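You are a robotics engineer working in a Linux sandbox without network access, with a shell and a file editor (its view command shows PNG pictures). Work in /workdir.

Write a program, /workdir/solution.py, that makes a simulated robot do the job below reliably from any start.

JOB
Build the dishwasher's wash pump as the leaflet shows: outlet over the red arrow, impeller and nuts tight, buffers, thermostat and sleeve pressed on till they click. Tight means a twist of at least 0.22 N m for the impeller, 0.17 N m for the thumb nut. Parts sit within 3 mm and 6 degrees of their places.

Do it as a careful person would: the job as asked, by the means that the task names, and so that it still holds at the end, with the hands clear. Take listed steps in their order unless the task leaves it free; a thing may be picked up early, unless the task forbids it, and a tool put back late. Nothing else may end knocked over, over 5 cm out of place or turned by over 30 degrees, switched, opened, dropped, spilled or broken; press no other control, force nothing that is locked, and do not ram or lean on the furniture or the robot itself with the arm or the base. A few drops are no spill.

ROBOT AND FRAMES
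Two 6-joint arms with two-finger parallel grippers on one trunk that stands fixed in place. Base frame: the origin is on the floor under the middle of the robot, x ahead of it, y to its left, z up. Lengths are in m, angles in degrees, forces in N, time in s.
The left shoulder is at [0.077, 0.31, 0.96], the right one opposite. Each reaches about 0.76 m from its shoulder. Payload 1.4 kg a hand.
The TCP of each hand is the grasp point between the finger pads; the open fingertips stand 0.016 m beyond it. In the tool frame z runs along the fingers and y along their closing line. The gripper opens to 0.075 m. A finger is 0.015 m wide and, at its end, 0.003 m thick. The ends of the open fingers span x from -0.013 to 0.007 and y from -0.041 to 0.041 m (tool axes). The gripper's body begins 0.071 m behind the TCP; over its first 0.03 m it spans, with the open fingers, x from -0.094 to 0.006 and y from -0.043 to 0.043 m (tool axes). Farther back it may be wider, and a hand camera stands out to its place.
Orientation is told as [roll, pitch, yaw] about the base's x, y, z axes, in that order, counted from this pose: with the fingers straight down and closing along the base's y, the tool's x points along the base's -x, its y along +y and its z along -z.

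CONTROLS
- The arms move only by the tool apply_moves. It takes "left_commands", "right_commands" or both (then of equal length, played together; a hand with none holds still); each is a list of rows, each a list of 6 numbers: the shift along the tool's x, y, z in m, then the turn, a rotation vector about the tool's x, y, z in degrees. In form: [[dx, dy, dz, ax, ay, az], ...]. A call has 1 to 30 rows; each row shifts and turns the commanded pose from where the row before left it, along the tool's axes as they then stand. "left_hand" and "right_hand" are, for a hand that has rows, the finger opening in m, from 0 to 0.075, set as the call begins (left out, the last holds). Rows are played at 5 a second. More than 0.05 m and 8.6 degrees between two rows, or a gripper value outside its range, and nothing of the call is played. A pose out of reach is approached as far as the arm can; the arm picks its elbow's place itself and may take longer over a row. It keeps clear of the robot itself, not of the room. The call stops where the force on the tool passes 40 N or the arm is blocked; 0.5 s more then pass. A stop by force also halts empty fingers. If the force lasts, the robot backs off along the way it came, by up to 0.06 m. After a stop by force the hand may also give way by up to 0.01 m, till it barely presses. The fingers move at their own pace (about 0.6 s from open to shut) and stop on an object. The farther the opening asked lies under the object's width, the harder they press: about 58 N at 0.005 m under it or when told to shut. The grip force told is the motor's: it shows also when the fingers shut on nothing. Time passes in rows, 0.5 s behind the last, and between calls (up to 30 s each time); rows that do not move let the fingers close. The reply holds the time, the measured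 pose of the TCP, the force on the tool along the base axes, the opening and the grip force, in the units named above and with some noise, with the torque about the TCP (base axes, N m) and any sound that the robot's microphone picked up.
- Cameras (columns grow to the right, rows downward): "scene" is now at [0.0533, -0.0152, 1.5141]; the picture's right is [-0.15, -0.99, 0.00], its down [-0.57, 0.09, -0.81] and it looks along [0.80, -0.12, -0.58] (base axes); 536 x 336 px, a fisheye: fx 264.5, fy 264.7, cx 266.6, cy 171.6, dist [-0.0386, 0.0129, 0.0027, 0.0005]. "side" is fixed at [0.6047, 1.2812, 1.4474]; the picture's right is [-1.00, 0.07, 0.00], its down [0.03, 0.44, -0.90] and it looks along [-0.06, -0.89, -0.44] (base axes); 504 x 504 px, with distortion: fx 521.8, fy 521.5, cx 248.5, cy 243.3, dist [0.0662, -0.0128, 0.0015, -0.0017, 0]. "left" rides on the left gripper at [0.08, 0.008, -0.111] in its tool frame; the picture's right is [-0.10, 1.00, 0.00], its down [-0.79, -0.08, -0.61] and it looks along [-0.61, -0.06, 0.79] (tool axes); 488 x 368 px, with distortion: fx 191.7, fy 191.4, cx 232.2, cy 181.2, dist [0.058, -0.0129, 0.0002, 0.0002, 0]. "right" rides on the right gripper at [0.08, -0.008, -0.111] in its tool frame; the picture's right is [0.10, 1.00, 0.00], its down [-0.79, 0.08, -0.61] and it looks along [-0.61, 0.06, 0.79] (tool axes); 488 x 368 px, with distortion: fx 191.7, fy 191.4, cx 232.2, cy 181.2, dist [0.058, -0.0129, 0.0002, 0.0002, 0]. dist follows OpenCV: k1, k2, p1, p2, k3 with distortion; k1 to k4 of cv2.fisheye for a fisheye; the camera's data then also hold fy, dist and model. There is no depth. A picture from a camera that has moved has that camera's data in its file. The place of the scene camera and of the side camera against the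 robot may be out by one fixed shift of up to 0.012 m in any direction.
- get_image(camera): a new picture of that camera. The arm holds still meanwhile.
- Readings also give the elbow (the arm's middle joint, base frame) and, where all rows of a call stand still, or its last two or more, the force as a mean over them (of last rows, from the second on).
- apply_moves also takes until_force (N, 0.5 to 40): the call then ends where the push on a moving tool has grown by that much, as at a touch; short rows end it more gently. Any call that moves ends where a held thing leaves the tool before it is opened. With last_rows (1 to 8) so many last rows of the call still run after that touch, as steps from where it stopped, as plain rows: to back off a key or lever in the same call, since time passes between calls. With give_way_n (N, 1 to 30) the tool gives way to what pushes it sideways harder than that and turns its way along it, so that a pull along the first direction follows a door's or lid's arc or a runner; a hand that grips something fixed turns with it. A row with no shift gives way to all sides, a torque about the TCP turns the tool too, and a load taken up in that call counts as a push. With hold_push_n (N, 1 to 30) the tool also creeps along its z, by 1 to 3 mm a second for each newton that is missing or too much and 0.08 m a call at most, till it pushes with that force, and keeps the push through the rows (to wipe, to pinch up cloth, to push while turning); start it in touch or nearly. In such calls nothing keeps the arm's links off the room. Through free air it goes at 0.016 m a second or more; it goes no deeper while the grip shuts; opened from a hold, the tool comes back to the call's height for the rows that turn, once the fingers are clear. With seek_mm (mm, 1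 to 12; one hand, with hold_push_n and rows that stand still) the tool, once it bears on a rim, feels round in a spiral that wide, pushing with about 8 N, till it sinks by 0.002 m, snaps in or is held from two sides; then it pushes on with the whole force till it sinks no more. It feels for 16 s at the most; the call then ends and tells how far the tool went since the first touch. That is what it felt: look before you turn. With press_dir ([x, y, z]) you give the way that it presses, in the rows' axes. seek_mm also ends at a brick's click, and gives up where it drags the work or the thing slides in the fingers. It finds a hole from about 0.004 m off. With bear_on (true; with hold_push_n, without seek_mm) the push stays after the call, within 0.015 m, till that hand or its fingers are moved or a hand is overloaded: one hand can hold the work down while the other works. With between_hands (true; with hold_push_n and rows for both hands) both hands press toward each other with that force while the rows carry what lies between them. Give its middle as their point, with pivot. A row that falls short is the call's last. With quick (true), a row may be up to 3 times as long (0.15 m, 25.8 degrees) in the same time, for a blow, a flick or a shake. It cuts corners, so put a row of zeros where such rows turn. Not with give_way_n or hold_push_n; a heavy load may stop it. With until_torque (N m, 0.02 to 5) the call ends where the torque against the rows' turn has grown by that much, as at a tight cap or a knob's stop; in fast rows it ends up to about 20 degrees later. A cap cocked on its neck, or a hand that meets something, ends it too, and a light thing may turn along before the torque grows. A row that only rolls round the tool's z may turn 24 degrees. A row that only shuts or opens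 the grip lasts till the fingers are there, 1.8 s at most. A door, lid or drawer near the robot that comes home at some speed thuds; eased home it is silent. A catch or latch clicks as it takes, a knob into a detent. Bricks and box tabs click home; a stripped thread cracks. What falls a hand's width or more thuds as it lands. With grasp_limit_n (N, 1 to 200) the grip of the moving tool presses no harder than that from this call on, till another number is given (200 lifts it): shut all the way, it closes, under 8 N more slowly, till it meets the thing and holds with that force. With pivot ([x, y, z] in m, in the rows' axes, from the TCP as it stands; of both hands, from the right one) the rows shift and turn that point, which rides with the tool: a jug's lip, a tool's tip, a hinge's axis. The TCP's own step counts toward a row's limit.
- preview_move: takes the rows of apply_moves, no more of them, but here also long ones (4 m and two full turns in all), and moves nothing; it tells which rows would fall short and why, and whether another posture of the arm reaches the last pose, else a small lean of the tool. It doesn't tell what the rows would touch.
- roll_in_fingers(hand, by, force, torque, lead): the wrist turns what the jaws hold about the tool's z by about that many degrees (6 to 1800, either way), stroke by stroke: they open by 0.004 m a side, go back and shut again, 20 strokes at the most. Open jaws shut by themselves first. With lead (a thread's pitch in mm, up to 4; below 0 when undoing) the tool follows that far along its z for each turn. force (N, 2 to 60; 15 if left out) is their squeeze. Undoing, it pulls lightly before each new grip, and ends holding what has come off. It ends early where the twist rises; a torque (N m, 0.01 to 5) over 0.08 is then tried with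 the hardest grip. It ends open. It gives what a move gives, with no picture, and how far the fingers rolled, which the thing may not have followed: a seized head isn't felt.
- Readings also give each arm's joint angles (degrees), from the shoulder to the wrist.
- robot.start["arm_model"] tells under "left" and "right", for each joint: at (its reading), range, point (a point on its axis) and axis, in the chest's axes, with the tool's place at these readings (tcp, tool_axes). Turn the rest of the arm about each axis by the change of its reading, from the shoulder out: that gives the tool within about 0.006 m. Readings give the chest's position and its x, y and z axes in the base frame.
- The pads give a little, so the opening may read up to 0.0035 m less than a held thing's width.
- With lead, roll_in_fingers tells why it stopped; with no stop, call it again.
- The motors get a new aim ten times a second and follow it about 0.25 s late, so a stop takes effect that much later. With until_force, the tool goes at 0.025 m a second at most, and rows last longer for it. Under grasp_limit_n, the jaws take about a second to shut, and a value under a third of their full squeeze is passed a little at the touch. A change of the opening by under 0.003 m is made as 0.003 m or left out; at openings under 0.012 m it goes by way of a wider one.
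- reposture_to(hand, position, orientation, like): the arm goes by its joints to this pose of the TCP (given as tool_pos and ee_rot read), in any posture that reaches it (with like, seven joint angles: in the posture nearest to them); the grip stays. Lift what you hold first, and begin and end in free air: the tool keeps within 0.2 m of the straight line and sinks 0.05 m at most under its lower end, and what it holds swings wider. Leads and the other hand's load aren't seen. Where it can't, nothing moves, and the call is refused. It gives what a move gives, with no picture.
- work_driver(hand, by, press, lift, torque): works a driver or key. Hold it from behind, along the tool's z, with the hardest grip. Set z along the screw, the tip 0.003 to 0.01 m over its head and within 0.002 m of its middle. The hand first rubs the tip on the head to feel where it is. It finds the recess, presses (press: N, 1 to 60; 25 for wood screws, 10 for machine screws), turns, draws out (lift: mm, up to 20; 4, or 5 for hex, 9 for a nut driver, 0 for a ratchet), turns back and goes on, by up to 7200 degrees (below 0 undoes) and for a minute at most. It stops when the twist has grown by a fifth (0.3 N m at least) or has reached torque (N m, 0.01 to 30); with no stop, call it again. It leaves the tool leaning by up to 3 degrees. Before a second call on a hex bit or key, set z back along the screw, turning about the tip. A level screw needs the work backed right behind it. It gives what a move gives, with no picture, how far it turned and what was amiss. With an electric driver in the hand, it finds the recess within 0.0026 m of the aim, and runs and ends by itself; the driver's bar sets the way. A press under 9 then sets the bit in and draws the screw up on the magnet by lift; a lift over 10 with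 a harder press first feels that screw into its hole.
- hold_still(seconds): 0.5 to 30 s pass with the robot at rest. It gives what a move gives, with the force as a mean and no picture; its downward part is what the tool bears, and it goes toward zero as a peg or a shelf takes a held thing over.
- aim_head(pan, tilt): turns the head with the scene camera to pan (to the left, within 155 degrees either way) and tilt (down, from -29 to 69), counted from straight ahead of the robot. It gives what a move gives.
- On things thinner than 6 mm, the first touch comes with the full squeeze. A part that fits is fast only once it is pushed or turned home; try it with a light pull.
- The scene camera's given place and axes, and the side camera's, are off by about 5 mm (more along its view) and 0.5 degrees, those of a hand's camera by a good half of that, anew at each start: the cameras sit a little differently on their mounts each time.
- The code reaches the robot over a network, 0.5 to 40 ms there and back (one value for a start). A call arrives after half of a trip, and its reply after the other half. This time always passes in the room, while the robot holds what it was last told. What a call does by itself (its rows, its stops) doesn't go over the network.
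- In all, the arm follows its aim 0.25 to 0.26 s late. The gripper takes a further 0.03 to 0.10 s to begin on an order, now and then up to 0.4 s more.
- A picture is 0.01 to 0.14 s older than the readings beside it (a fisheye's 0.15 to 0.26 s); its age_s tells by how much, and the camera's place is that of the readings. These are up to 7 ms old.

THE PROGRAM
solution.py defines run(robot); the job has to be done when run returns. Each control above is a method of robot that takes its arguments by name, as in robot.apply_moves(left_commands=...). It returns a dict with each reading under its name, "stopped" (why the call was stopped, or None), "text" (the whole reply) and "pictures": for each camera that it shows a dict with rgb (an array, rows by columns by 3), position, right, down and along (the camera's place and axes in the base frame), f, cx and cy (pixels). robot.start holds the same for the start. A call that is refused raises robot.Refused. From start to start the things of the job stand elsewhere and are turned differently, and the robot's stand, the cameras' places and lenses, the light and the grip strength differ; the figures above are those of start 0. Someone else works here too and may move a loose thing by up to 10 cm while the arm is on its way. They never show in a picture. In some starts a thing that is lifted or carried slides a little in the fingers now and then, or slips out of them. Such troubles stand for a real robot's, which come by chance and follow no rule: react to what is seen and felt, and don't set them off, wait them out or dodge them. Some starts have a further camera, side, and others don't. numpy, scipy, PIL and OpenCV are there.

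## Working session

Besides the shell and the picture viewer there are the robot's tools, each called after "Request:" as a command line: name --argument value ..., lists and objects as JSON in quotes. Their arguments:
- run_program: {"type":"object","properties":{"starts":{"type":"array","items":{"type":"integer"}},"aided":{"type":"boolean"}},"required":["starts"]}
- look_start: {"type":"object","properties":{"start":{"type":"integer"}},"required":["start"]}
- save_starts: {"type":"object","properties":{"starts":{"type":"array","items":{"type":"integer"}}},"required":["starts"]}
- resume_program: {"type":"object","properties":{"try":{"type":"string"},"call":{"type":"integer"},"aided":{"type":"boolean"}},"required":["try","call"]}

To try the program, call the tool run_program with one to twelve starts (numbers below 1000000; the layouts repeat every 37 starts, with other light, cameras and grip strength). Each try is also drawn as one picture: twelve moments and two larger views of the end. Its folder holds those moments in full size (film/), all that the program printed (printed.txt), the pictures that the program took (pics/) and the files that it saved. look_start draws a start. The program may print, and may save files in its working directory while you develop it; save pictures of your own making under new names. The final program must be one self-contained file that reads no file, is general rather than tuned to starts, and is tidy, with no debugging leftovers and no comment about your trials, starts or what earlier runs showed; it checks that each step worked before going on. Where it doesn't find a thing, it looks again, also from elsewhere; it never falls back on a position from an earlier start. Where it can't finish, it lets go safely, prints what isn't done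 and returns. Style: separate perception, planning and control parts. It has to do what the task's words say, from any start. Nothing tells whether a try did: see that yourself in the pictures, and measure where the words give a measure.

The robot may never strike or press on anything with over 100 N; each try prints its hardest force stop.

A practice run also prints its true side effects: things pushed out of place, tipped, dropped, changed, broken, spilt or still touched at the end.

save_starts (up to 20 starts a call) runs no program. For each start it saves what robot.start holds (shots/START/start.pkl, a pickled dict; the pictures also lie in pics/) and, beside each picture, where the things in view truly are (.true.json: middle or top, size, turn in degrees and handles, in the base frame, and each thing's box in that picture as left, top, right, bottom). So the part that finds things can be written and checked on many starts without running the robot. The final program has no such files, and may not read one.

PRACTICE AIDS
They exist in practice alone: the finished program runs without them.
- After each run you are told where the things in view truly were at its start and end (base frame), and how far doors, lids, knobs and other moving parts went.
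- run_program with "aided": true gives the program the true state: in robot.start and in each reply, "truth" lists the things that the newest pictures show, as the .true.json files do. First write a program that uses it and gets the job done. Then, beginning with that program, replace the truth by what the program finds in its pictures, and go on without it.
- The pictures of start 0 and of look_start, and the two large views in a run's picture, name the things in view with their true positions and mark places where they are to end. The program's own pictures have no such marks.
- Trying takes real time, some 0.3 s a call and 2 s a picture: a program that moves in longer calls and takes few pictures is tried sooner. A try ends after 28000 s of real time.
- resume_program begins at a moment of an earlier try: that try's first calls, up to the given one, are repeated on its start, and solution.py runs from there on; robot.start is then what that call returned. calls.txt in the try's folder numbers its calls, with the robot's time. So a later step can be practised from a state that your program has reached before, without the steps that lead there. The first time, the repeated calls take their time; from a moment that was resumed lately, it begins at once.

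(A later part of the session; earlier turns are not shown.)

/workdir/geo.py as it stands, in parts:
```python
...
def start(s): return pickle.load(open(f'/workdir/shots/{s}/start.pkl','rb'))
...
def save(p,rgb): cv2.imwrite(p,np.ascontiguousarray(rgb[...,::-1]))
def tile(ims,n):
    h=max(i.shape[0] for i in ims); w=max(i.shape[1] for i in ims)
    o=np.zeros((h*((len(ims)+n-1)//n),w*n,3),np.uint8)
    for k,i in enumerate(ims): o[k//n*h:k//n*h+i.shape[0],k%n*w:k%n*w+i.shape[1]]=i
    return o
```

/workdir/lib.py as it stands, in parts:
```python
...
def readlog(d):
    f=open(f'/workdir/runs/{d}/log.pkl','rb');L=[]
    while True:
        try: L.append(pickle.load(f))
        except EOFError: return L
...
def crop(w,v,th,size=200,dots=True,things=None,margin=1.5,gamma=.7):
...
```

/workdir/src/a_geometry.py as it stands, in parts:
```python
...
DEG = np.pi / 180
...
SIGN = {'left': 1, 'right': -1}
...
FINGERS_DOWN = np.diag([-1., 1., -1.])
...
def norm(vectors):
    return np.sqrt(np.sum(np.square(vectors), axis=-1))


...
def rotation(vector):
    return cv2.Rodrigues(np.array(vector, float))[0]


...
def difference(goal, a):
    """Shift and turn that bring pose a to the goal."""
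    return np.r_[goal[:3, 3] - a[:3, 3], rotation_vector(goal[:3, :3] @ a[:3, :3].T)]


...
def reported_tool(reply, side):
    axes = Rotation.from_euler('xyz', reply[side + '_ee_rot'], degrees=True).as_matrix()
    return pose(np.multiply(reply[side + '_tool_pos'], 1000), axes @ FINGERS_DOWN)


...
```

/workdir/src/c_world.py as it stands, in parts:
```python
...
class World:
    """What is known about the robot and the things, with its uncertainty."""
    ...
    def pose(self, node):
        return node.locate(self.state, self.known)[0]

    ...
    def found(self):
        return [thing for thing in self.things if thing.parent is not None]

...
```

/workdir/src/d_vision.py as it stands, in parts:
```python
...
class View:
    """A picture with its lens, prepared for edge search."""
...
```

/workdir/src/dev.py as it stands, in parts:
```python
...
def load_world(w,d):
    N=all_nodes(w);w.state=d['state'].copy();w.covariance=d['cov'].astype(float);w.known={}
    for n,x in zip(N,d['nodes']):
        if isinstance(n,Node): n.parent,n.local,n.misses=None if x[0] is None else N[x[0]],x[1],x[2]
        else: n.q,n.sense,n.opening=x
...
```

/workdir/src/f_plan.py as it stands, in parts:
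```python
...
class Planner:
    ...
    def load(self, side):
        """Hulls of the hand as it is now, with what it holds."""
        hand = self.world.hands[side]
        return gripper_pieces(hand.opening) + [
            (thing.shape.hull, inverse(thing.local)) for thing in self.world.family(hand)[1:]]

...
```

Request:
run_program --starts '[3,15,29,2]'

```text
start 3: the program ran to its end; ended at 67 s after 43 calls; force stops 0; side effects: wp motor is still touched; picture: runs/009_start3/film.png
truly, at the start (base frame, m): wash motor middle [0.57, 0.07, 0.804], turned -90.0 degrees; slinger ring middle [0.445, 0.45, 0.748], turned -90.0 degrees; seal plate middle [0.648, 0.415, 0.751], turned -90.0 degrees; seal seat middle [0.445, 0.4, 0.75], turned -90.0 degrees; spring seal middle [0.445, 0.348, 0.751], turned -90.0 degrees; housing gasket middle [0.658, 0.288, 0.754], turned -90.0 degrees; heater tube middle [0.523, 0.43, 0.758], turned -90.0 degrees; guide ring middle [0.538, 0.325, 0.754], turned -90.0 degrees; pump housing middle [0.648, -0.178, 0.781], turned -90.0 degrees; clamp ring middle [0.421, -0.375, 0.746], turned -54.0 degrees; motor capacitor middle [0.518, -0.132, 0.774], turned -90.0 degrees; impeller middle [0.458, 0.28, 0.752], turned -90.0 degrees; thumb nut middle [0.445, -0.15, 0.751], turned -90.0 degrees; thumb nut middle [0.39, -0.305, 0.747], turned 105.0 degrees; thumb nut middle [0.434, -0.196, 0.751], turned -70.0 degrees; thermostat middle [0.568, -0.208, 0.751], turned -91.0 degrees
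truly, at the end (base frame, m): wash motor middle [0.57, 0.07, 0.804], turned -90.0 degrees; slinger ring middle [0.445, 0.45, 0.748], turned -90.0 degrees; seal plate middle [0.648, 0.415, 0.751], turned -90.0 degrees; seal seat middle [0.445, 0.4, 0.75], turned -90.0 degrees; spring seal middle [0.445, 0.348, 0.751], turned -90.0 degrees; housing gasket middle [0.658, 0.288, 0.754], turned -90.0 degrees; heater tube middle [0.523, 0.43, 0.758], turned -90.0 degrees; guide ring middle [0.538, 0.325, 0.754], turned -90.0 degrees; pump housing middle [0.648, -0.178, 0.781], turned -90.0 degrees; clamp ring middle [0.421, -0.375, 0.746], turned -54.0 degrees; motor capacitor middle [0.518, -0.132, 0.774], turned -90.0 degrees; impeller middle [0.458, 0.28, 0.752], turned -90.0 degrees; thumb nut middle [0.445, -0.15, 0.751], turned -90.0 degrees; thumb nut middle [0.39, -0.305, 0.747], turned 105.0 degrees; thumb nut middle [0.434, -0.196, 0.751], turned -70.0 degrees; thermostat middle [0.568, -0.208, 0.751], turned -91.0 degrees

start 15: the program ran to its end; ended at 45 s after 29 calls; force stops 0; side effects: wp motor is still touched; picture: runs/009_start15/film.png
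truly, at the start (base frame, m): wash motor middle [0.57, -0.08, 0.804], turned -90.0 degrees; slinger ring middle [0.445, 0.3, 0.748], turned -90.0 degrees; seal plate middle [0.648, 0.265, 0.751], turned -90.0 degrees; seal seat middle [0.445, 0.25, 0.75], turned -90.0 degrees; spring seal middle [0.445, 0.198, 0.751], turned -90.0 degrees; housing gasket middle [0.658, 0.138, 0.754], turned -90.0 degrees; heater tube middle [0.523, 0.28, 0.758], turned -90.0 degrees; guide ring middle [0.538, 0.175, 0.754], turned -90.0 degrees; pump housing middle [0.648, -0.328, 0.781], turned -90.0 degrees; clamp ring middle [0.588, -0.455, 0.75], turned -90.0 degrees; motor capacitor middle [0.518, -0.282, 0.774], turned -90.0 degrees; impeller middle [0.458, 0.13, 0.752], turned -90.0 degrees; thumb nut middle [0.445, -0.3, 0.751], turned -90.0 degrees; thumb nut middle [0.474, -0.565, 0.747], turned -146.0 degrees; thumb nut middle [0.39, -0.379, 0.747], turned 99.0 degrees; thermostat middle [0.548, -0.334, 0.751], turned 146.0 degrees
truly, at the end (base frame, m): wash motor middle [0.57, -0.08, 0.804], turned -90.0 degrees; slinger ring middle [0.445, 0.3, 0.748], turned -90.0 degrees; seal plate middle [0.648, 0.265, 0.751], turned -90.0 degrees; seal seat middle [0.445, 0.25, 0.75], turned -90.0 degrees; spring seal middle [0.445, 0.198, 0.751], turned -90.0 degrees; housing gasket middle [0.658, 0.138, 0.754], turned -90.0 degrees; heater tube middle [0.523, 0.28, 0.758], turned -90.0 degrees; guide ring middle [0.538, 0.175, 0.754], turned -90.0 degrees; pump housing middle [0.648, -0.328, 0.781], turned -90.0 degrees; clamp ring middle [0.588, -0.455, 0.75], turned -90.0 degrees; motor capacitor middle [0.518, -0.282, 0.774], turned -90.0 degrees; impeller middle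 [0.458, 0.13, 0.752], turned -90.0 degrees; thumb nut middle [0.445, -0.3, 0.751], turned -90.0 degrees; thumb nut middle [0.474, -0.565, 0.747], turned -146.0 degrees; thumb nut middle [0.39, -0.379, 0.747], turned 99.0 degrees; thermostat middle [0.548, -0.334, 0.751], turned 146.0 degrees

start 29: the program ran to its end; ended at 55 s after 30 calls; force stops 0; side effects: wp motor is still touched; picture: runs/009_start29/film.png
truly, at the start (base frame, m): wash motor middle [0.574, 0.063, 0.804], turned -87.0 degrees; slinger ring middle [0.445, 0.45, 0.748], turned -90.0 degrees; seal plate middle [0.648, 0.415, 0.751], turned -90.0 degrees; seal seat middle [0.445, 0.4, 0.75], turned -90.0 degrees; spring seal middle [0.445, 0.348, 0.751], turned -90.0 degrees; housing gasket middle [0.658, 0.288, 0.754], turned -90.0 degrees; heater tube middle [0.523, 0.43, 0.758], turned -90.0 degrees; guide ring middle [0.538, 0.325, 0.754], turned -90.0 degrees; pump housing middle [0.65, -0.181, 0.781], turned -90.0 degrees; clamp ring middle [0.59, -0.308, 0.75], turned -90.0 degrees; motor capacitor middle [0.52, -0.135, 0.774], turned -90.0 degrees; impeller middle [0.458, 0.28, 0.752], turned -90.0 degrees; thumb nut middle [0.447, -0.153, 0.751], turned -90.0 degrees; thumb nut middle [0.436, -0.248, 0.751], turned -66.0 degrees; thumb nut middle [0.5, -0.178, 0.751], turned 101.0 degrees; thermostat middle [0.593, -0.395, 0.747], turned -75.0 degrees
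truly, at the end (base frame, m): wash motor middle [0.574, 0.063, 0.804], turned -87.0 degrees; slinger ring middle [0.445, 0.45, 0.748], turned -90.0 degrees; seal plate middle [0.648, 0.415, 0.751], turned -90.0 degrees; seal seat middle [0.445, 0.4, 0.75], turned -90.0 degrees; spring seal middle [0.445, 0.348, 0.751], turned -90.0 degrees; housing gasket middle [0.658, 0.288, 0.754], turned -90.0 degrees; heater tube middle [0.523, 0.43, 0.758], turned -90.0 degrees; guide ring middle [0.538, 0.325, 0.754], turned -90.0 degrees; pump housing middle [0.65, -0.181, 0.781], turned -90.0 degrees; clamp ring middle [0.59, -0.308, 0.75], turned -90.0 degrees; motor capacitor middle [0.52, -0.135, 0.774], turned -90.0 degrees; impeller middle [0.458, 0.28, 0.752], turned -90.0 degrees; thumb nut middle [0.447, -0.153, 0.751], turned -90.0 degrees; thumb nut middle [0.436, -0.248, 0.751], turned -66.0 degrees; thumb nut middle [0.5, -0.178, 0.751], turned 101.0 degrees; thermostat middle [0.593, -0.395, 0.747], turned -75.0 degrees

start 2: the program ran to its end; ended at 80 s after 52 calls; force stops 0; side effects: wp housing is still touched; picture: runs/009_start2/film.png
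truly, at the start (base frame, m): wash motor middle [0.47, -0.03, 0.804], turned -90.0 degrees; slinger ring middle [0.345, 0.35, 0.748], turned -90.0 degrees; seal plate middle [0.548, 0.315, 0.751], turned -90.0 degrees; seal seat middle [0.345, 0.3, 0.75], turned -90.0 degrees; spring seal middle [0.369, 0.24, 0.751], turned -51.0 degrees; housing gasket middle [0.558, 0.188, 0.754], turned -90.0 degrees; heater tube middle [0.423, 0.33, 0.758], turned -90.0 degrees; guide ring middle [0.438, 0.225, 0.754], turned -90.0 degrees; pump housing middle [0.548, -0.278, 0.781], turned -90.0 degrees; clamp ring middle [0.488, -0.405, 0.75], turned -90.0 degrees; motor capacitor middle [0.418, -0.232, 0.774], turned -90.0 degrees; impeller middle [0.358, 0.18, 0.752], turned -90.0 degrees; thumb nut middle [0.345, -0.25, 0.751], turned -90.0 degrees; thumb nut middle [0.345, -0.31, 0.751], turned -90.0 degrees; thumb nut middle [0.458, -0.3, 0.751], turned 61.0 degrees; thermostat middle [0.429, -0.521, 0.747], turned -103.0 degrees
truly, at the end (base frame, m): wash motor middle [0.403, 0.001, 0.804], turned -89.0 degrees; slinger ring middle [0.345, 0.35, 0.748], turned -90.0 degrees; seal plate middle [0.548, 0.315, 0.751], turned -90.0 degrees; seal seat middle [0.345, 0.3, 0.75], turned -90.0 degrees; spring seal middle [0.369, 0.24, 0.751], turned -51.0 degrees; housing gasket middle [0.558, 0.188, 0.754], turned -90.0 degrees; heater tube middle [0.423, 0.33, 0.758], turned -90.0 degrees; guide ring middle [0.438, 0.225, 0.754], turned -90.0 degrees; pump housing middle [0.543, -0.28, 0.85], turned -90.0 degrees; clamp ring middle [0.488, -0.405, 0.75], turned -90.0 degrees; motor capacitor middle [0.418, -0.232, 0.774], turned -90.0 degrees; impeller middle [0.358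, 0.18, 0.752], turned -90.0 degrees; thumb nut middle [0.345, -0.25, 0.751], turned -90.0 degrees; thumb nut middle [0.345, -0.31, 0.751], turned -90.0 degrees; thumb nut middle [0.458, -0.3, 0.751], turned 61.0 degrees; thermostat middle [0.429, -0.521, 0.747], turned -103.0 degrees
```

```bash
cd /workdir; for s in 3 15 29; do echo == $s; tail -n 22 runs/009_start$s/notes.txt | cut -c1-220 | grep -v "^  " | tail -n 9; done; echo; cut -c1-240 runs/009_start2/notes.txt | tail -n 62
```

```text
== 3
<run_path>.Trouble: a move was cut short: stopped in row 4 (left hand): the arm was blocked; the commanded pose is now the measured one

== 15
<run_path>.Trouble: a move was cut short: stopped in row 4 (right hand): the arm was blocked; the commanded pose is now the measured one

== 29
<run_path>.Trouble: a move was cut short: stopped in row 4 (left hand): the arm was blocked; the commanded pose is now the measured one


  30   47.2 drag 11.51 22.96 [ 19.38 -10.59   6.1 ] [-21.02  10.75  -3.23] [-0.47 -0.91  0.31]
  31   48.5 drag 23.46 21.54 [19.98 -8.55  3.76] [-34.78  16.    -4.19] [-0.72 -0.79  0.41]
  32   49.9 drag 38.19 21.03 [20.33 -7.52  2.76] [-45.86  19.78  -4.63] [-0.39 -1.3   0.09]
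  33   51.2 drag 49.89 21.52 [20.87 -7.32  2.35] [-53.8   22.46  -5.33] [-0.41 -1.38 -0.23]
  34   52.5 drag 58.26 21.54 [19.43 -8.17  3.38] [-63.31  25.41  -6.33] [-0.53 -1.01 -0.19]
  35   53.9 drag 68.20 20.14 [19.29 -7.54  3.  ] [-77.45  29.52  -6.78] [-0.51 -0.41 -0.07]
  36   55.2 drag 82.88 20.24 [19.43 -7.55  2.41] [-81.15  30.92  -6.83] [-0.66 -0.59 -0.06]
  40   59.4 look right {motor:0.66}
  40   59.4 motor now [404.59   0.71 740.  ] 0.28
  40   59.4 STEP 11 housing 104.01
  40   59.4 plan housing right 17.93 motor lean 15.00 heading -14.72
  42   63.0 look right {housing:0.35}
  44   64.2 look right {housing:0.33}
  45   65.3 creep [-0.92 -1.12 -0.  ] dq [ 0.    0.    0.    0.   -0.27 -1.22] miss [-0.07  0.14 -0.02  0.1   0.23  0.31] [-0.44  0.18 -1.  ]
  46   66.4 at grip housing [ 1.22 -0.08 -0.25] [-0.16 -0.19  0.96]
  47   67.8 gripped housing 28.90 46.30
  49   68.9 look right {housing:0.34}
  49   68.9 in hand [ 0.15  0.01 -0.78] [-0.06 -0.38 -0.67]
  49   68.9 route gap 835.34 14.00 [  1.   5.   9.   6.   1.  -2.  -6.  -4.  -6.  -1.   3.   7.  12.  16.  20.  24.  28.  31.  35.  35.  26.  20.  18.   8.   1.  -6. -13. -17. -14. -12. -17. -17. -13.  -9.  -5.  -1.   3.   7.]
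  49   68.9 route gap 860.34 14.00 [ 21.  17.  12.   5.   6.   7.   6.  10.  13.  17.  21.  24.  28.  31.  35.  35.  35.  35.  35.  35.  28.  28.  18.   8.  -0.  -7. -13. -11.  -8. -10. -16. -13. -10.  -7.  -3.   0.   3.   7.]
  49   68.9 route gap 885.34 14.00 [ 22.  21.  21.  19.  21.  24.  27.  30.  33.  35.  35.  35.  35.  35.  35.  35.  35.  35.  35.  35.  35.  28.  18.   9.  -1.  -7.  -6.  -4.  -3.  -9. -12.  -9.  -6.  -4.  -1.   1.   4.   7.]
  49   68.9 route gap 910.34 14.00 [29. 33. 35. 35. 35. 35. 35. 35. 35. 35. 35. 35. 35. 35. 35. 35. 35. 35. 35. 35. 35. 28. 19.  9. -0.  0.  2.  3. -2. -8. -7. -5. -3. -1.  1.  3.  5.  7.]
  49   68.9 route gap 935.34 14.00 [35. 35. 35. 35. 35. 35. 35. 35. 35. 35. 35. 35. 35. 35. 35. 35. 35. 35. 35. 35. 31. 24. 17.  8.  4.  5.  6.  7.  6. -1. -4. -2. -1.  1.  2.  4.  5.  7.]
  50   73.8 route gap 836.28 14.00 [  2.   6.   9.   7.   1.  -1.  -5.  -3.  -5.  -1.   3.   8.  12.  16.  20.  24.  28.  32.  35.  35.  25.  20.  18.   8.   1.  -6. -13. -17. -14. -12. -18. -17. -13.  -9.  -5.  -1.   3.   7.]
  50   73.8 route gap 861.28 14.00 [ 21.  18.  13.   6.   7.   7.   7.  10.  14.  18.  21.  25.  28.  32.  35.  35.  35.  35.  35.  35.  29.  28.  18.   8.   0.  -6. -13. -10.  -8. -10. -16. -13. -10.  -6.  -3.   0.   3.   7.]
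  50   73.8 route gap 886.28 14.00 [ 23.  22.  22.  19.  22.  25.  28.  30.  33.  35.  35.  35.  35.  35.  35.  35.  35.  35.  35.  35.  35.  28.  18.   9.  -0.  -7.  -6.  -4.  -3.  -9. -11.  -9.  -6.  -4.  -1.   1.   4.   7.]
  50   73.8 route gap 911.28 14.00 [28. 32. 35. 35. 35. 35. 35. 35. 35. 35. 35. 35. 35. 35. 35. 35. 35. 35. 35. 35. 35. 28. 19.  9. -0.  1.  2.  3. -2. -8. -7. -5. -3. -1.  1.  3.  5.  7.]
  50   73.8 route gap 936.28 14.00 [35. 35. 35. 35. 35. 35. 35. 35. 35. 35. 35. 35. 35. 35. 35. 35. 35. 35. 35. 35. 32. 24. 17.  8.  5.  6.  6.  7.  5. -2. -4. -2. -0.  1.  2.  4.  5.  7.]
  51   78.0 route gap 836.77 14.00 [  2.   6.  10.   7.   2.  -1.  -4.  -3.  -5.  -1.   4.   8.  12.  16.  21.  25.  28.  32.  35.  35.  25.  20.  18.   9.   1.  -6. -13. -17. -14. -12. -18. -17. -13.  -9.  -5.  -1.   3.   7.]
  51   78.0 route gap 861.77 14.00 [ 20.  19.  13.   7.   7.   8.   7.  11.  14.  18.  22.  25.  29.  32.  35.  35.  35.  35.  35.  35.  29.  28.  18.   8.   0.  -6. -13. -10.  -8. -10. -15. -13. -10.  -6.  -3.   0.   3.   7.]
  51   78.0 route gap 886.77 14.00 [ 23.  22.  23.  20.  22.  25.  28.  31.  34.  35.  35.  35.  35.  35.  35.  35.  35.  35.  35.  35.  35.  28.  18.   9.  -0.  -7.  -5.  -4.  -3.  -9. -11.  -9.  -6.  -4.  -1.   1.   4.   7.]
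  51   78.0 route gap 911.77 14.00 [28. 32. 35. 35. 35. 35. 35. 35. 35. 35. 35. 35. 35. 35. 35. 35. 35. 35. 35. 35. 35. 28. 19.  9. -0.  1.  2.  3. -2. -8. -7. -5. -3. -1.  1.  3.  5.  7.]
  51   78.0 route gap 936.77 14.00 [35. 35. 35. 35. 35. 35. 35. 35. 35. 35. 35. 35. 35. 35. 35. 35. 35. 35. 35. 35. 32. 25. 17.  8.  5.  6.  7.  7.  5. -2. -3. -2. -0.  1.  2.  4.  5.  7.]
  51   78.0 TROUBLE there is no free way for the right arm
  52   79.6 Traceback (most recent call last):
  File "solution.py", line 2048, in run
    try: step(f,k)
         ~~~~^^^^^
  File "solution.py", line 2018, in step
    cams=f.bring(side,th,seat);note('cams',cams)
  File "solution.py", line 1842, in bring
    self.go_both(goals)
    ~~~~~~~~~~~~^^^^^^^
  File "solution.py", line 1651, in go_both
    self.go(side, tools[side], opening)
    ~~~~~~~^^^^^^^^^^^^^^^^^^^^^^^^^^^^
  File "solution.py", line 1642, in go
    raise Trouble('there is no free way for the %s arm' % side)
<run_path>.Trouble: there is no free way for the right arm

During handling of the above exception, another exception occurred:

Traceback (most recent call last):
  File "solution.py", line 2055, in run
    f.go(side,f.tool_over(th,seat,15));f.lower(side,th,seat,-1.5);f.let_go(side,th,seat,spread(0,.2,.3,0));f.lift(side,HOVER)
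              ~~~~~~~~~~~^^^^^^^^^^^^
  File "solution.py", line 1829, in tool_over
    return raised(self.world.pose(seat.base) @ seat.local, height) @ inverse(thing.local)
                                  ^^^^^^^^^
AttributeError: 'NoneType' object has no attribute 'base'

  52   79.6 END 142.02
```

```bash
cd /workdir; for s in 3 15; do echo == $s; grep -v "route gap" runs/009_start$s/notes.txt | cut -c1-200 | grep -v "^  *File\|^    " | head -n 32|tail -n 24; done; echo; grep -v "route gap" runs/009_start2/notes.txt| cut -c1-200 | head -n 28; grep -v "route gap" runs/009_start29/notes.txt| cut -c1-200 | grep -B8 cut\ 
```

```text
== 3
  14   21.5 look left {}
  15   21.5 refit buffer 0.39 0.60
  15   21.5 look right {}
  15   21.5 survey missing ['sleeve']
  17   24.4 look left {}
  18   24.4 look right {}
  18   24.4 survey missing ['sleeve']
  20   27.4 look left {}
  21   27.4 look right {}
  21   27.4 survey missing []
  23   31.1 refit gasket 0.21 0.81
  23   31.1 look left {motor:0.62}
  23   31.1 route arms 881.21 -57.71
  23   31.1 route arms 906.21 -60.70
  23   31.1 route arms 931.21 -63.61
  23   31.1 route arms 956.21 -60.30
  23   31.1 route arms 981.21 -66.52
  23   31.1 route arms 1006.21 -73.12
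  26   39.2 refit spring seal 0.32 0.57
  26   39.2 refit impeller 0.31 0.76
  26   39.2 refit guide ring 0.35 0.55
  26   39.2 look right {motor:0.59}
  26   39.2 motor at [565.94  66.66 740.02] want [451.57  28.86 740.  ]
  26   39.2 route arms 914.61 -49.34
== 15
   9   10.6 survey missing []
  11   19.4 look left {motor:0.58}
  11   19.4 route arms 939.08 -55.15
  11   19.4 route arms 964.08 -49.30
  11   19.4 route arms 989.08 -51.30
  11   19.4 route arms 1014.08 -45.43
  14   27.7 look right {motor:0.61}
  14   27.7 motor at [579.35 -81.71 740.  ] want [461.71 -40.05 740.  ]
  16   30.6 look right {motor:0.62}
  18   31.6 look right {motor:0.62}
  19   32.6 creep [2.56 1.41 0.  ] dq [ 0.    0.1   0.   -0.7   0.19  0.3 ] miss [ 0.   -0.14  0.11 -0.17  0.09 -0.2 ] [0.23 0.56 0.95]
  20   34.0 at grip motor [-0.22 -0.11 -1.3 ] [-0.38  0.07 -0.31]
  21   34.7 creep [-0.22 -0.11 -1.3 ] dq [0.   0.12 0.   0.   0.   0.07] miss [-0.01  0.02  0.19 -0.34 -0.02  0.03] [ 0.4  -0.11 -0.67]
  22   35.8 gripped motor 7.60 55.20
  23   37.2 drag 0.00 8.03 [12.22 -1.52  0.54] [-2.79  1.85 -0.44] [ 0.7  -0.97 -0.11]
  24   38.5 drag 3.24 10.51 [12.7  -4.1   2.37] [-4.4   2.5  -0.92] [ 1.06 -1.34 -0.54]
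  25   39.8 drag 4.98 13.16 [14.48 -5.09  2.91] [-5.43  3.09 -1.87] [ 1.16 -1.4  -0.83]
  26   41.1 drag 6.15 15.81 [15.71 -6.17  3.54] [-6.48  3.61 -1.78] [ 1.18 -1.48 -0.81]
  27   42.5 drag 7.31 18.29 [15.77 -8.27  3.97] [-7.65  5.51 -2.13] [ 1.41 -1.5  -0.83]
  28   44.3 cut stopped in row 4 (right hand): the arm was blocked; the commanded pose is now the measured one []
  29   45.0 Traceback (most recent call last):
<run_path>.Trouble: a move was cut short: stopped in row 4 (right hand): the arm was blocked; the commanded pose is now the measured one

  29   45.0 END 74.18

   6    6.5 motor 0.64 [-0.9  -3.78  0.  ]
   8   10.5 look left {}
   9   10.5 look right {}
   9   10.5 survey missing []
  11   19.6 look left {motor:0.55}
  11   19.6 route arms 945.24 -65.47
  11   19.6 route arms 970.24 -62.99
  11   19.6 route arms 995.24 -66.00
  11   19.6 route arms 1020.24 -63.71
  14   27.6 look right {motor:0.63}
  14   27.6 motor at [472.13 -31.41 740.  ] want [390.   0. 740.]
  16   31.2 look right {motor:0.62}
  18   32.2 look right {motor:0.62}
  19   33.1 creep [1.01 0.24 0.  ] dq [ 0.    0.    0.   -0.2   0.    0.44] miss [-0.08 -0.03  0.2  -0.1   0.07 -0.11] [-0.26 -0.58 -0.6 ]
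  20   34.5 at grip motor [1.71 0.89 0.72] [ 0.2 -0.1 -0.3]
  21   35.2 creep [1.71 0.89 0.72] dq [ 0.    0.13 -0.39  0.    0.    0.25] miss [ 0.01 -0.   -0.07  0.39 -0.02 -0.05] [-1.18 -0.68  0.21]
  22   36.5 gripped motor 7.40 53.30
  23   37.9 drag 0.00 7.68 [11.93 -1.14  0.35] [-4.07  1.67 -0.15] [ 0.98 -0.87  0.19]
  24   39.2 drag 4.40 10.12 [12.38 -3.72  3.09] [-5.54  3.05 -0.67] [ 1.24 -0.91 -0.04]
  25   40.5 drag 6.26 12.83 [15.04 -4.57  3.9 ] [-6.45  3.44 -0.89] [ 1.07 -1.19 -0.17]
  26   41.9 drag 7.25 15.51 [15.04 -6.99  4.14] [-7.26  4.28 -1.1 ] [ 1.06 -1.15 -0.15]
  27   43.2 drag 8.31 18.20 [17.71 -7.77  4.74] [-8.21  4.7  -1.63] [ 0.77 -1.52 -0.2 ]
  28   44.5 drag 9.34 20.81 [19.14 -9.14  3.83] [-9.3   5.48 -1.8 ] [ 0.76 -1.59 -0.07]
  29   45.9 drag 10.63 23.55 [ 21.56 -10.05   5.51] [-10.03   6.04  -1.76] [ 0.54 -1.78 -0.  ]
  30   47.2 drag 11.51 22.96 [ 19.38 -10.59   6.1 ] [-21.02  10.75  -3.23] [-0.47 -0.91  0.31]
  31   48.5 drag 23.46 21.54 [19.98 -8.55  3.76] [-34.78  16.    -4.19] [-0.72 -0.79  0.41]
  32   49.9 drag 38.19 21.03 [20.33 -7.52  2.76] [-45.86  19.78  -4.63] [-0.39 -1.3   0.09]
  33   51.2 drag 49.89 21.52 [20.87 -7.32  2.35] [-53.8   22.46  -5.33] [-0.41 -1.38 -0.23]
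  21   42.9 creep [ 0.06  0.69 -1.48] dq [ 0.    0.16  0.    0.    0.   -0.84] miss [-0.01 -0.09  0.62 -0.63  0.03 -0.14] [-0.15  0.17 -1.78]
  22   44.2 gripped motor 7.70 51.80
  23   45.6 drag 0.00 7.98 [12.35  1.94  0.32] [-3.   -1.84 -0.22] [-0.89 -0.83  0.39]
  24   46.9 drag 3.40 10.39 [12.33  3.83  0.64] [-4.95 -2.14 -1.36] [-1.14 -1.05  0.67]
  25   48.2 drag 5.35 12.96 [14.02  5.08  2.44] [-6.09 -3.37 -1.54] [-1.48 -1.18  0.87]
  26   49.6 drag 6.81 15.68 [12.98  6.91  2.74] [-6.98 -3.68 -2.01] [-1.27 -1.38  1.21]
  27   50.9 drag 7.75 18.39 [16.93  7.49  3.5 ] [-7.73 -4.46 -2.28] [-1.24 -1.42  1.08]
  28   52.3 drag 8.69 21.09 [17.64  9.38  4.29] [-8.58 -5.18 -2.57] [-1.33 -1.53  0.98]
  29   54.1 cut stopped in row 4 (left hand): the arm was blocked; the commanded pose is now the measured one []
--
    ~~~~~~^^^^^^^^^^^^^^^^^
  File "solution.py", line 1917, in drag
    self.push(side, pose(along * ahead) @ start, along * pull, transform(self.tool(side), PINCH))
    ~~~~~~~~~^^^^^^^^^^^^^^^^^^^^^^^^^^^^^^^^^^^^^^^^^^^^^^^^^^^^^^^^^^^^^^^^^^^^^^^^^^^^^^^^^^^^
  File "solution.py", line 1689, in push
    self.rig.play({side: [(arm.aim + aim) / 2, aim, aim, aim]})
    ~~~~~~~~~~~~~^^^^^^^^^^^^^^^^^^^^^^^^^^^^^^^^^^^^^^^^^^^^^^
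  File "solution.py", line 1551, in play
    raise Trouble('a move was cut short: %s' % (reply['stopped'] or 'out of reach'))
<run_path>.Trouble: a move was cut short: stopped in row 4 (left hand): the arm was blocked; the commanded pose is now the measured one
```

```bash
cd /workdir; export OMP_NUM_THREADS=1 OPENBLAS_NUM_THREADS=1; cat >> lib.py <<'E'
def lags(d):
    L=readlog(d);cmd={h:reported_tool(L[0][2],h) for h in SIGN}
    for n,(name,kw,r) in enumerate(L[1:],1):
        if name=='reposture_to': cmd[kw['hand']]=pose(np.array(kw['position'])*1000,Rotation.from_euler('xyz',kw['orientation'],degrees=True).as_matrix()@FINGERS_DOWN)
        if name!='apply_moves': continue
        for h in SIGN:
            if h+'_commands' in kw:
                for row in kw[h+'_commands']: cmd[h]=cmd[h]@pose(np.array(row[:3])*1000,rotation(np.array(row[3:])*DEG))
                yield n,h,cmd[h],r
def looks(d):
    L=readlog(d);f=open(f'/workdir/runs/{d}/looks.pkl','rb');w=World(start(int(d.split('start')[1])%37) if 'pictures' not in L[0][2] or len(L[0][2]['pictures'])<3 else L[0][2])
    while True:
        try: n,cam,wanted,a,b=pickle.load(f)
        except EOFError: return
        b['cov']=a['cov'];yield n,w,(lambda:View(L[n][2]['pictures'][cam],w.cameras[cam])),[w.things[k] for k in wanted],a,b
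def show(items,size=260,n=6,name='v/a.png',raw=False,margin=1.5):
    ims=[]
    for d,ns in items:
        for k,w,v,wanted,a,b in looks(d):
            if k in ns and wanted:
                load_world(w,b);v=v();th=wanted[0]
                if th.parent is None: load_world(w,a)
                if raw: ims.append(crop(w,v,th,size,False,margin=margin))
                ims.append(crop(w,v,th,size,things=w.found(),margin=margin));cv2.putText(ims[-1],f'{d[9:]}:{k}{v.camera.name[0]}',(3,14),0,.5,(255,255,0))
    save(name,tile(ims,n))
E
python - <<'E'
from lib import *
for s in (3,15,29,2):
    o=[]
    for n,h,c,r in lags(f'009_start{s}'):
        d=difference(c,reported_tool(r,h))
        if norm(d[:3])>45: o.append((n,round(norm(d[:3])),round(norm(d[3:])/DEG,1),bool(r['stopped'])))
    print(s,o)
show([('009_start2',(14,18,42,44,49)),('009_start3',(23,26)),('009_start15',(11,18))],400,4,raw=False,margin=1.1)
E
```

```text
3 [(36, 46, np.float64(8.2), False), (37, 62, np.float64(11.0), False), (38, 79, np.float64(14.3), False), (39, 96, np.float64(17.7), False), (40, 114, np.float64(21.1), False), (41, 130, np.float64(23.9), False), (42, 155, np.float64(28.6), True)]
15 [(23, 47, np.float64(8.3), False), (24, 65, np.float64(11.6), False), (25, 84, np.float64(15.1), False), (26, 101, np.float64(18.4), False), (27, 117, np.float64(21.5), False), (28, 140, np.float64(26.0), True)]
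29 [(23, 49, np.float64(8.5), False), (24, 63, np.float64(11.2), False), (25, 82, np.float64(14.6), False), (26, 99, np.float64(17.9), False), (27, 116, np.float64(21.0), False), (28, 132, np.float64(24.1), False), (29, 155, np.float64(28.9), True)]
2 [(24, 59, np.float64(10.3), False), (25, 73, np.float64(13.0), False), (26, 88, np.float64(15.7), False), (27, 102, np.float64(18.7), False), (28, 116, np.float64(21.3), False), (29, 129, np.float64(23.8), False), (30, 132, np.float64(25.4), False), (31, 123, np.float64(23.7), False), (32, 116, np.float64(22.4), False), (33, 116, np.float64(22.2), False), (34, 116, np.float64(22.1), False), (35, 109, np.float64(21.1), False), (36, 107, np.float64(19.9), False)]
```

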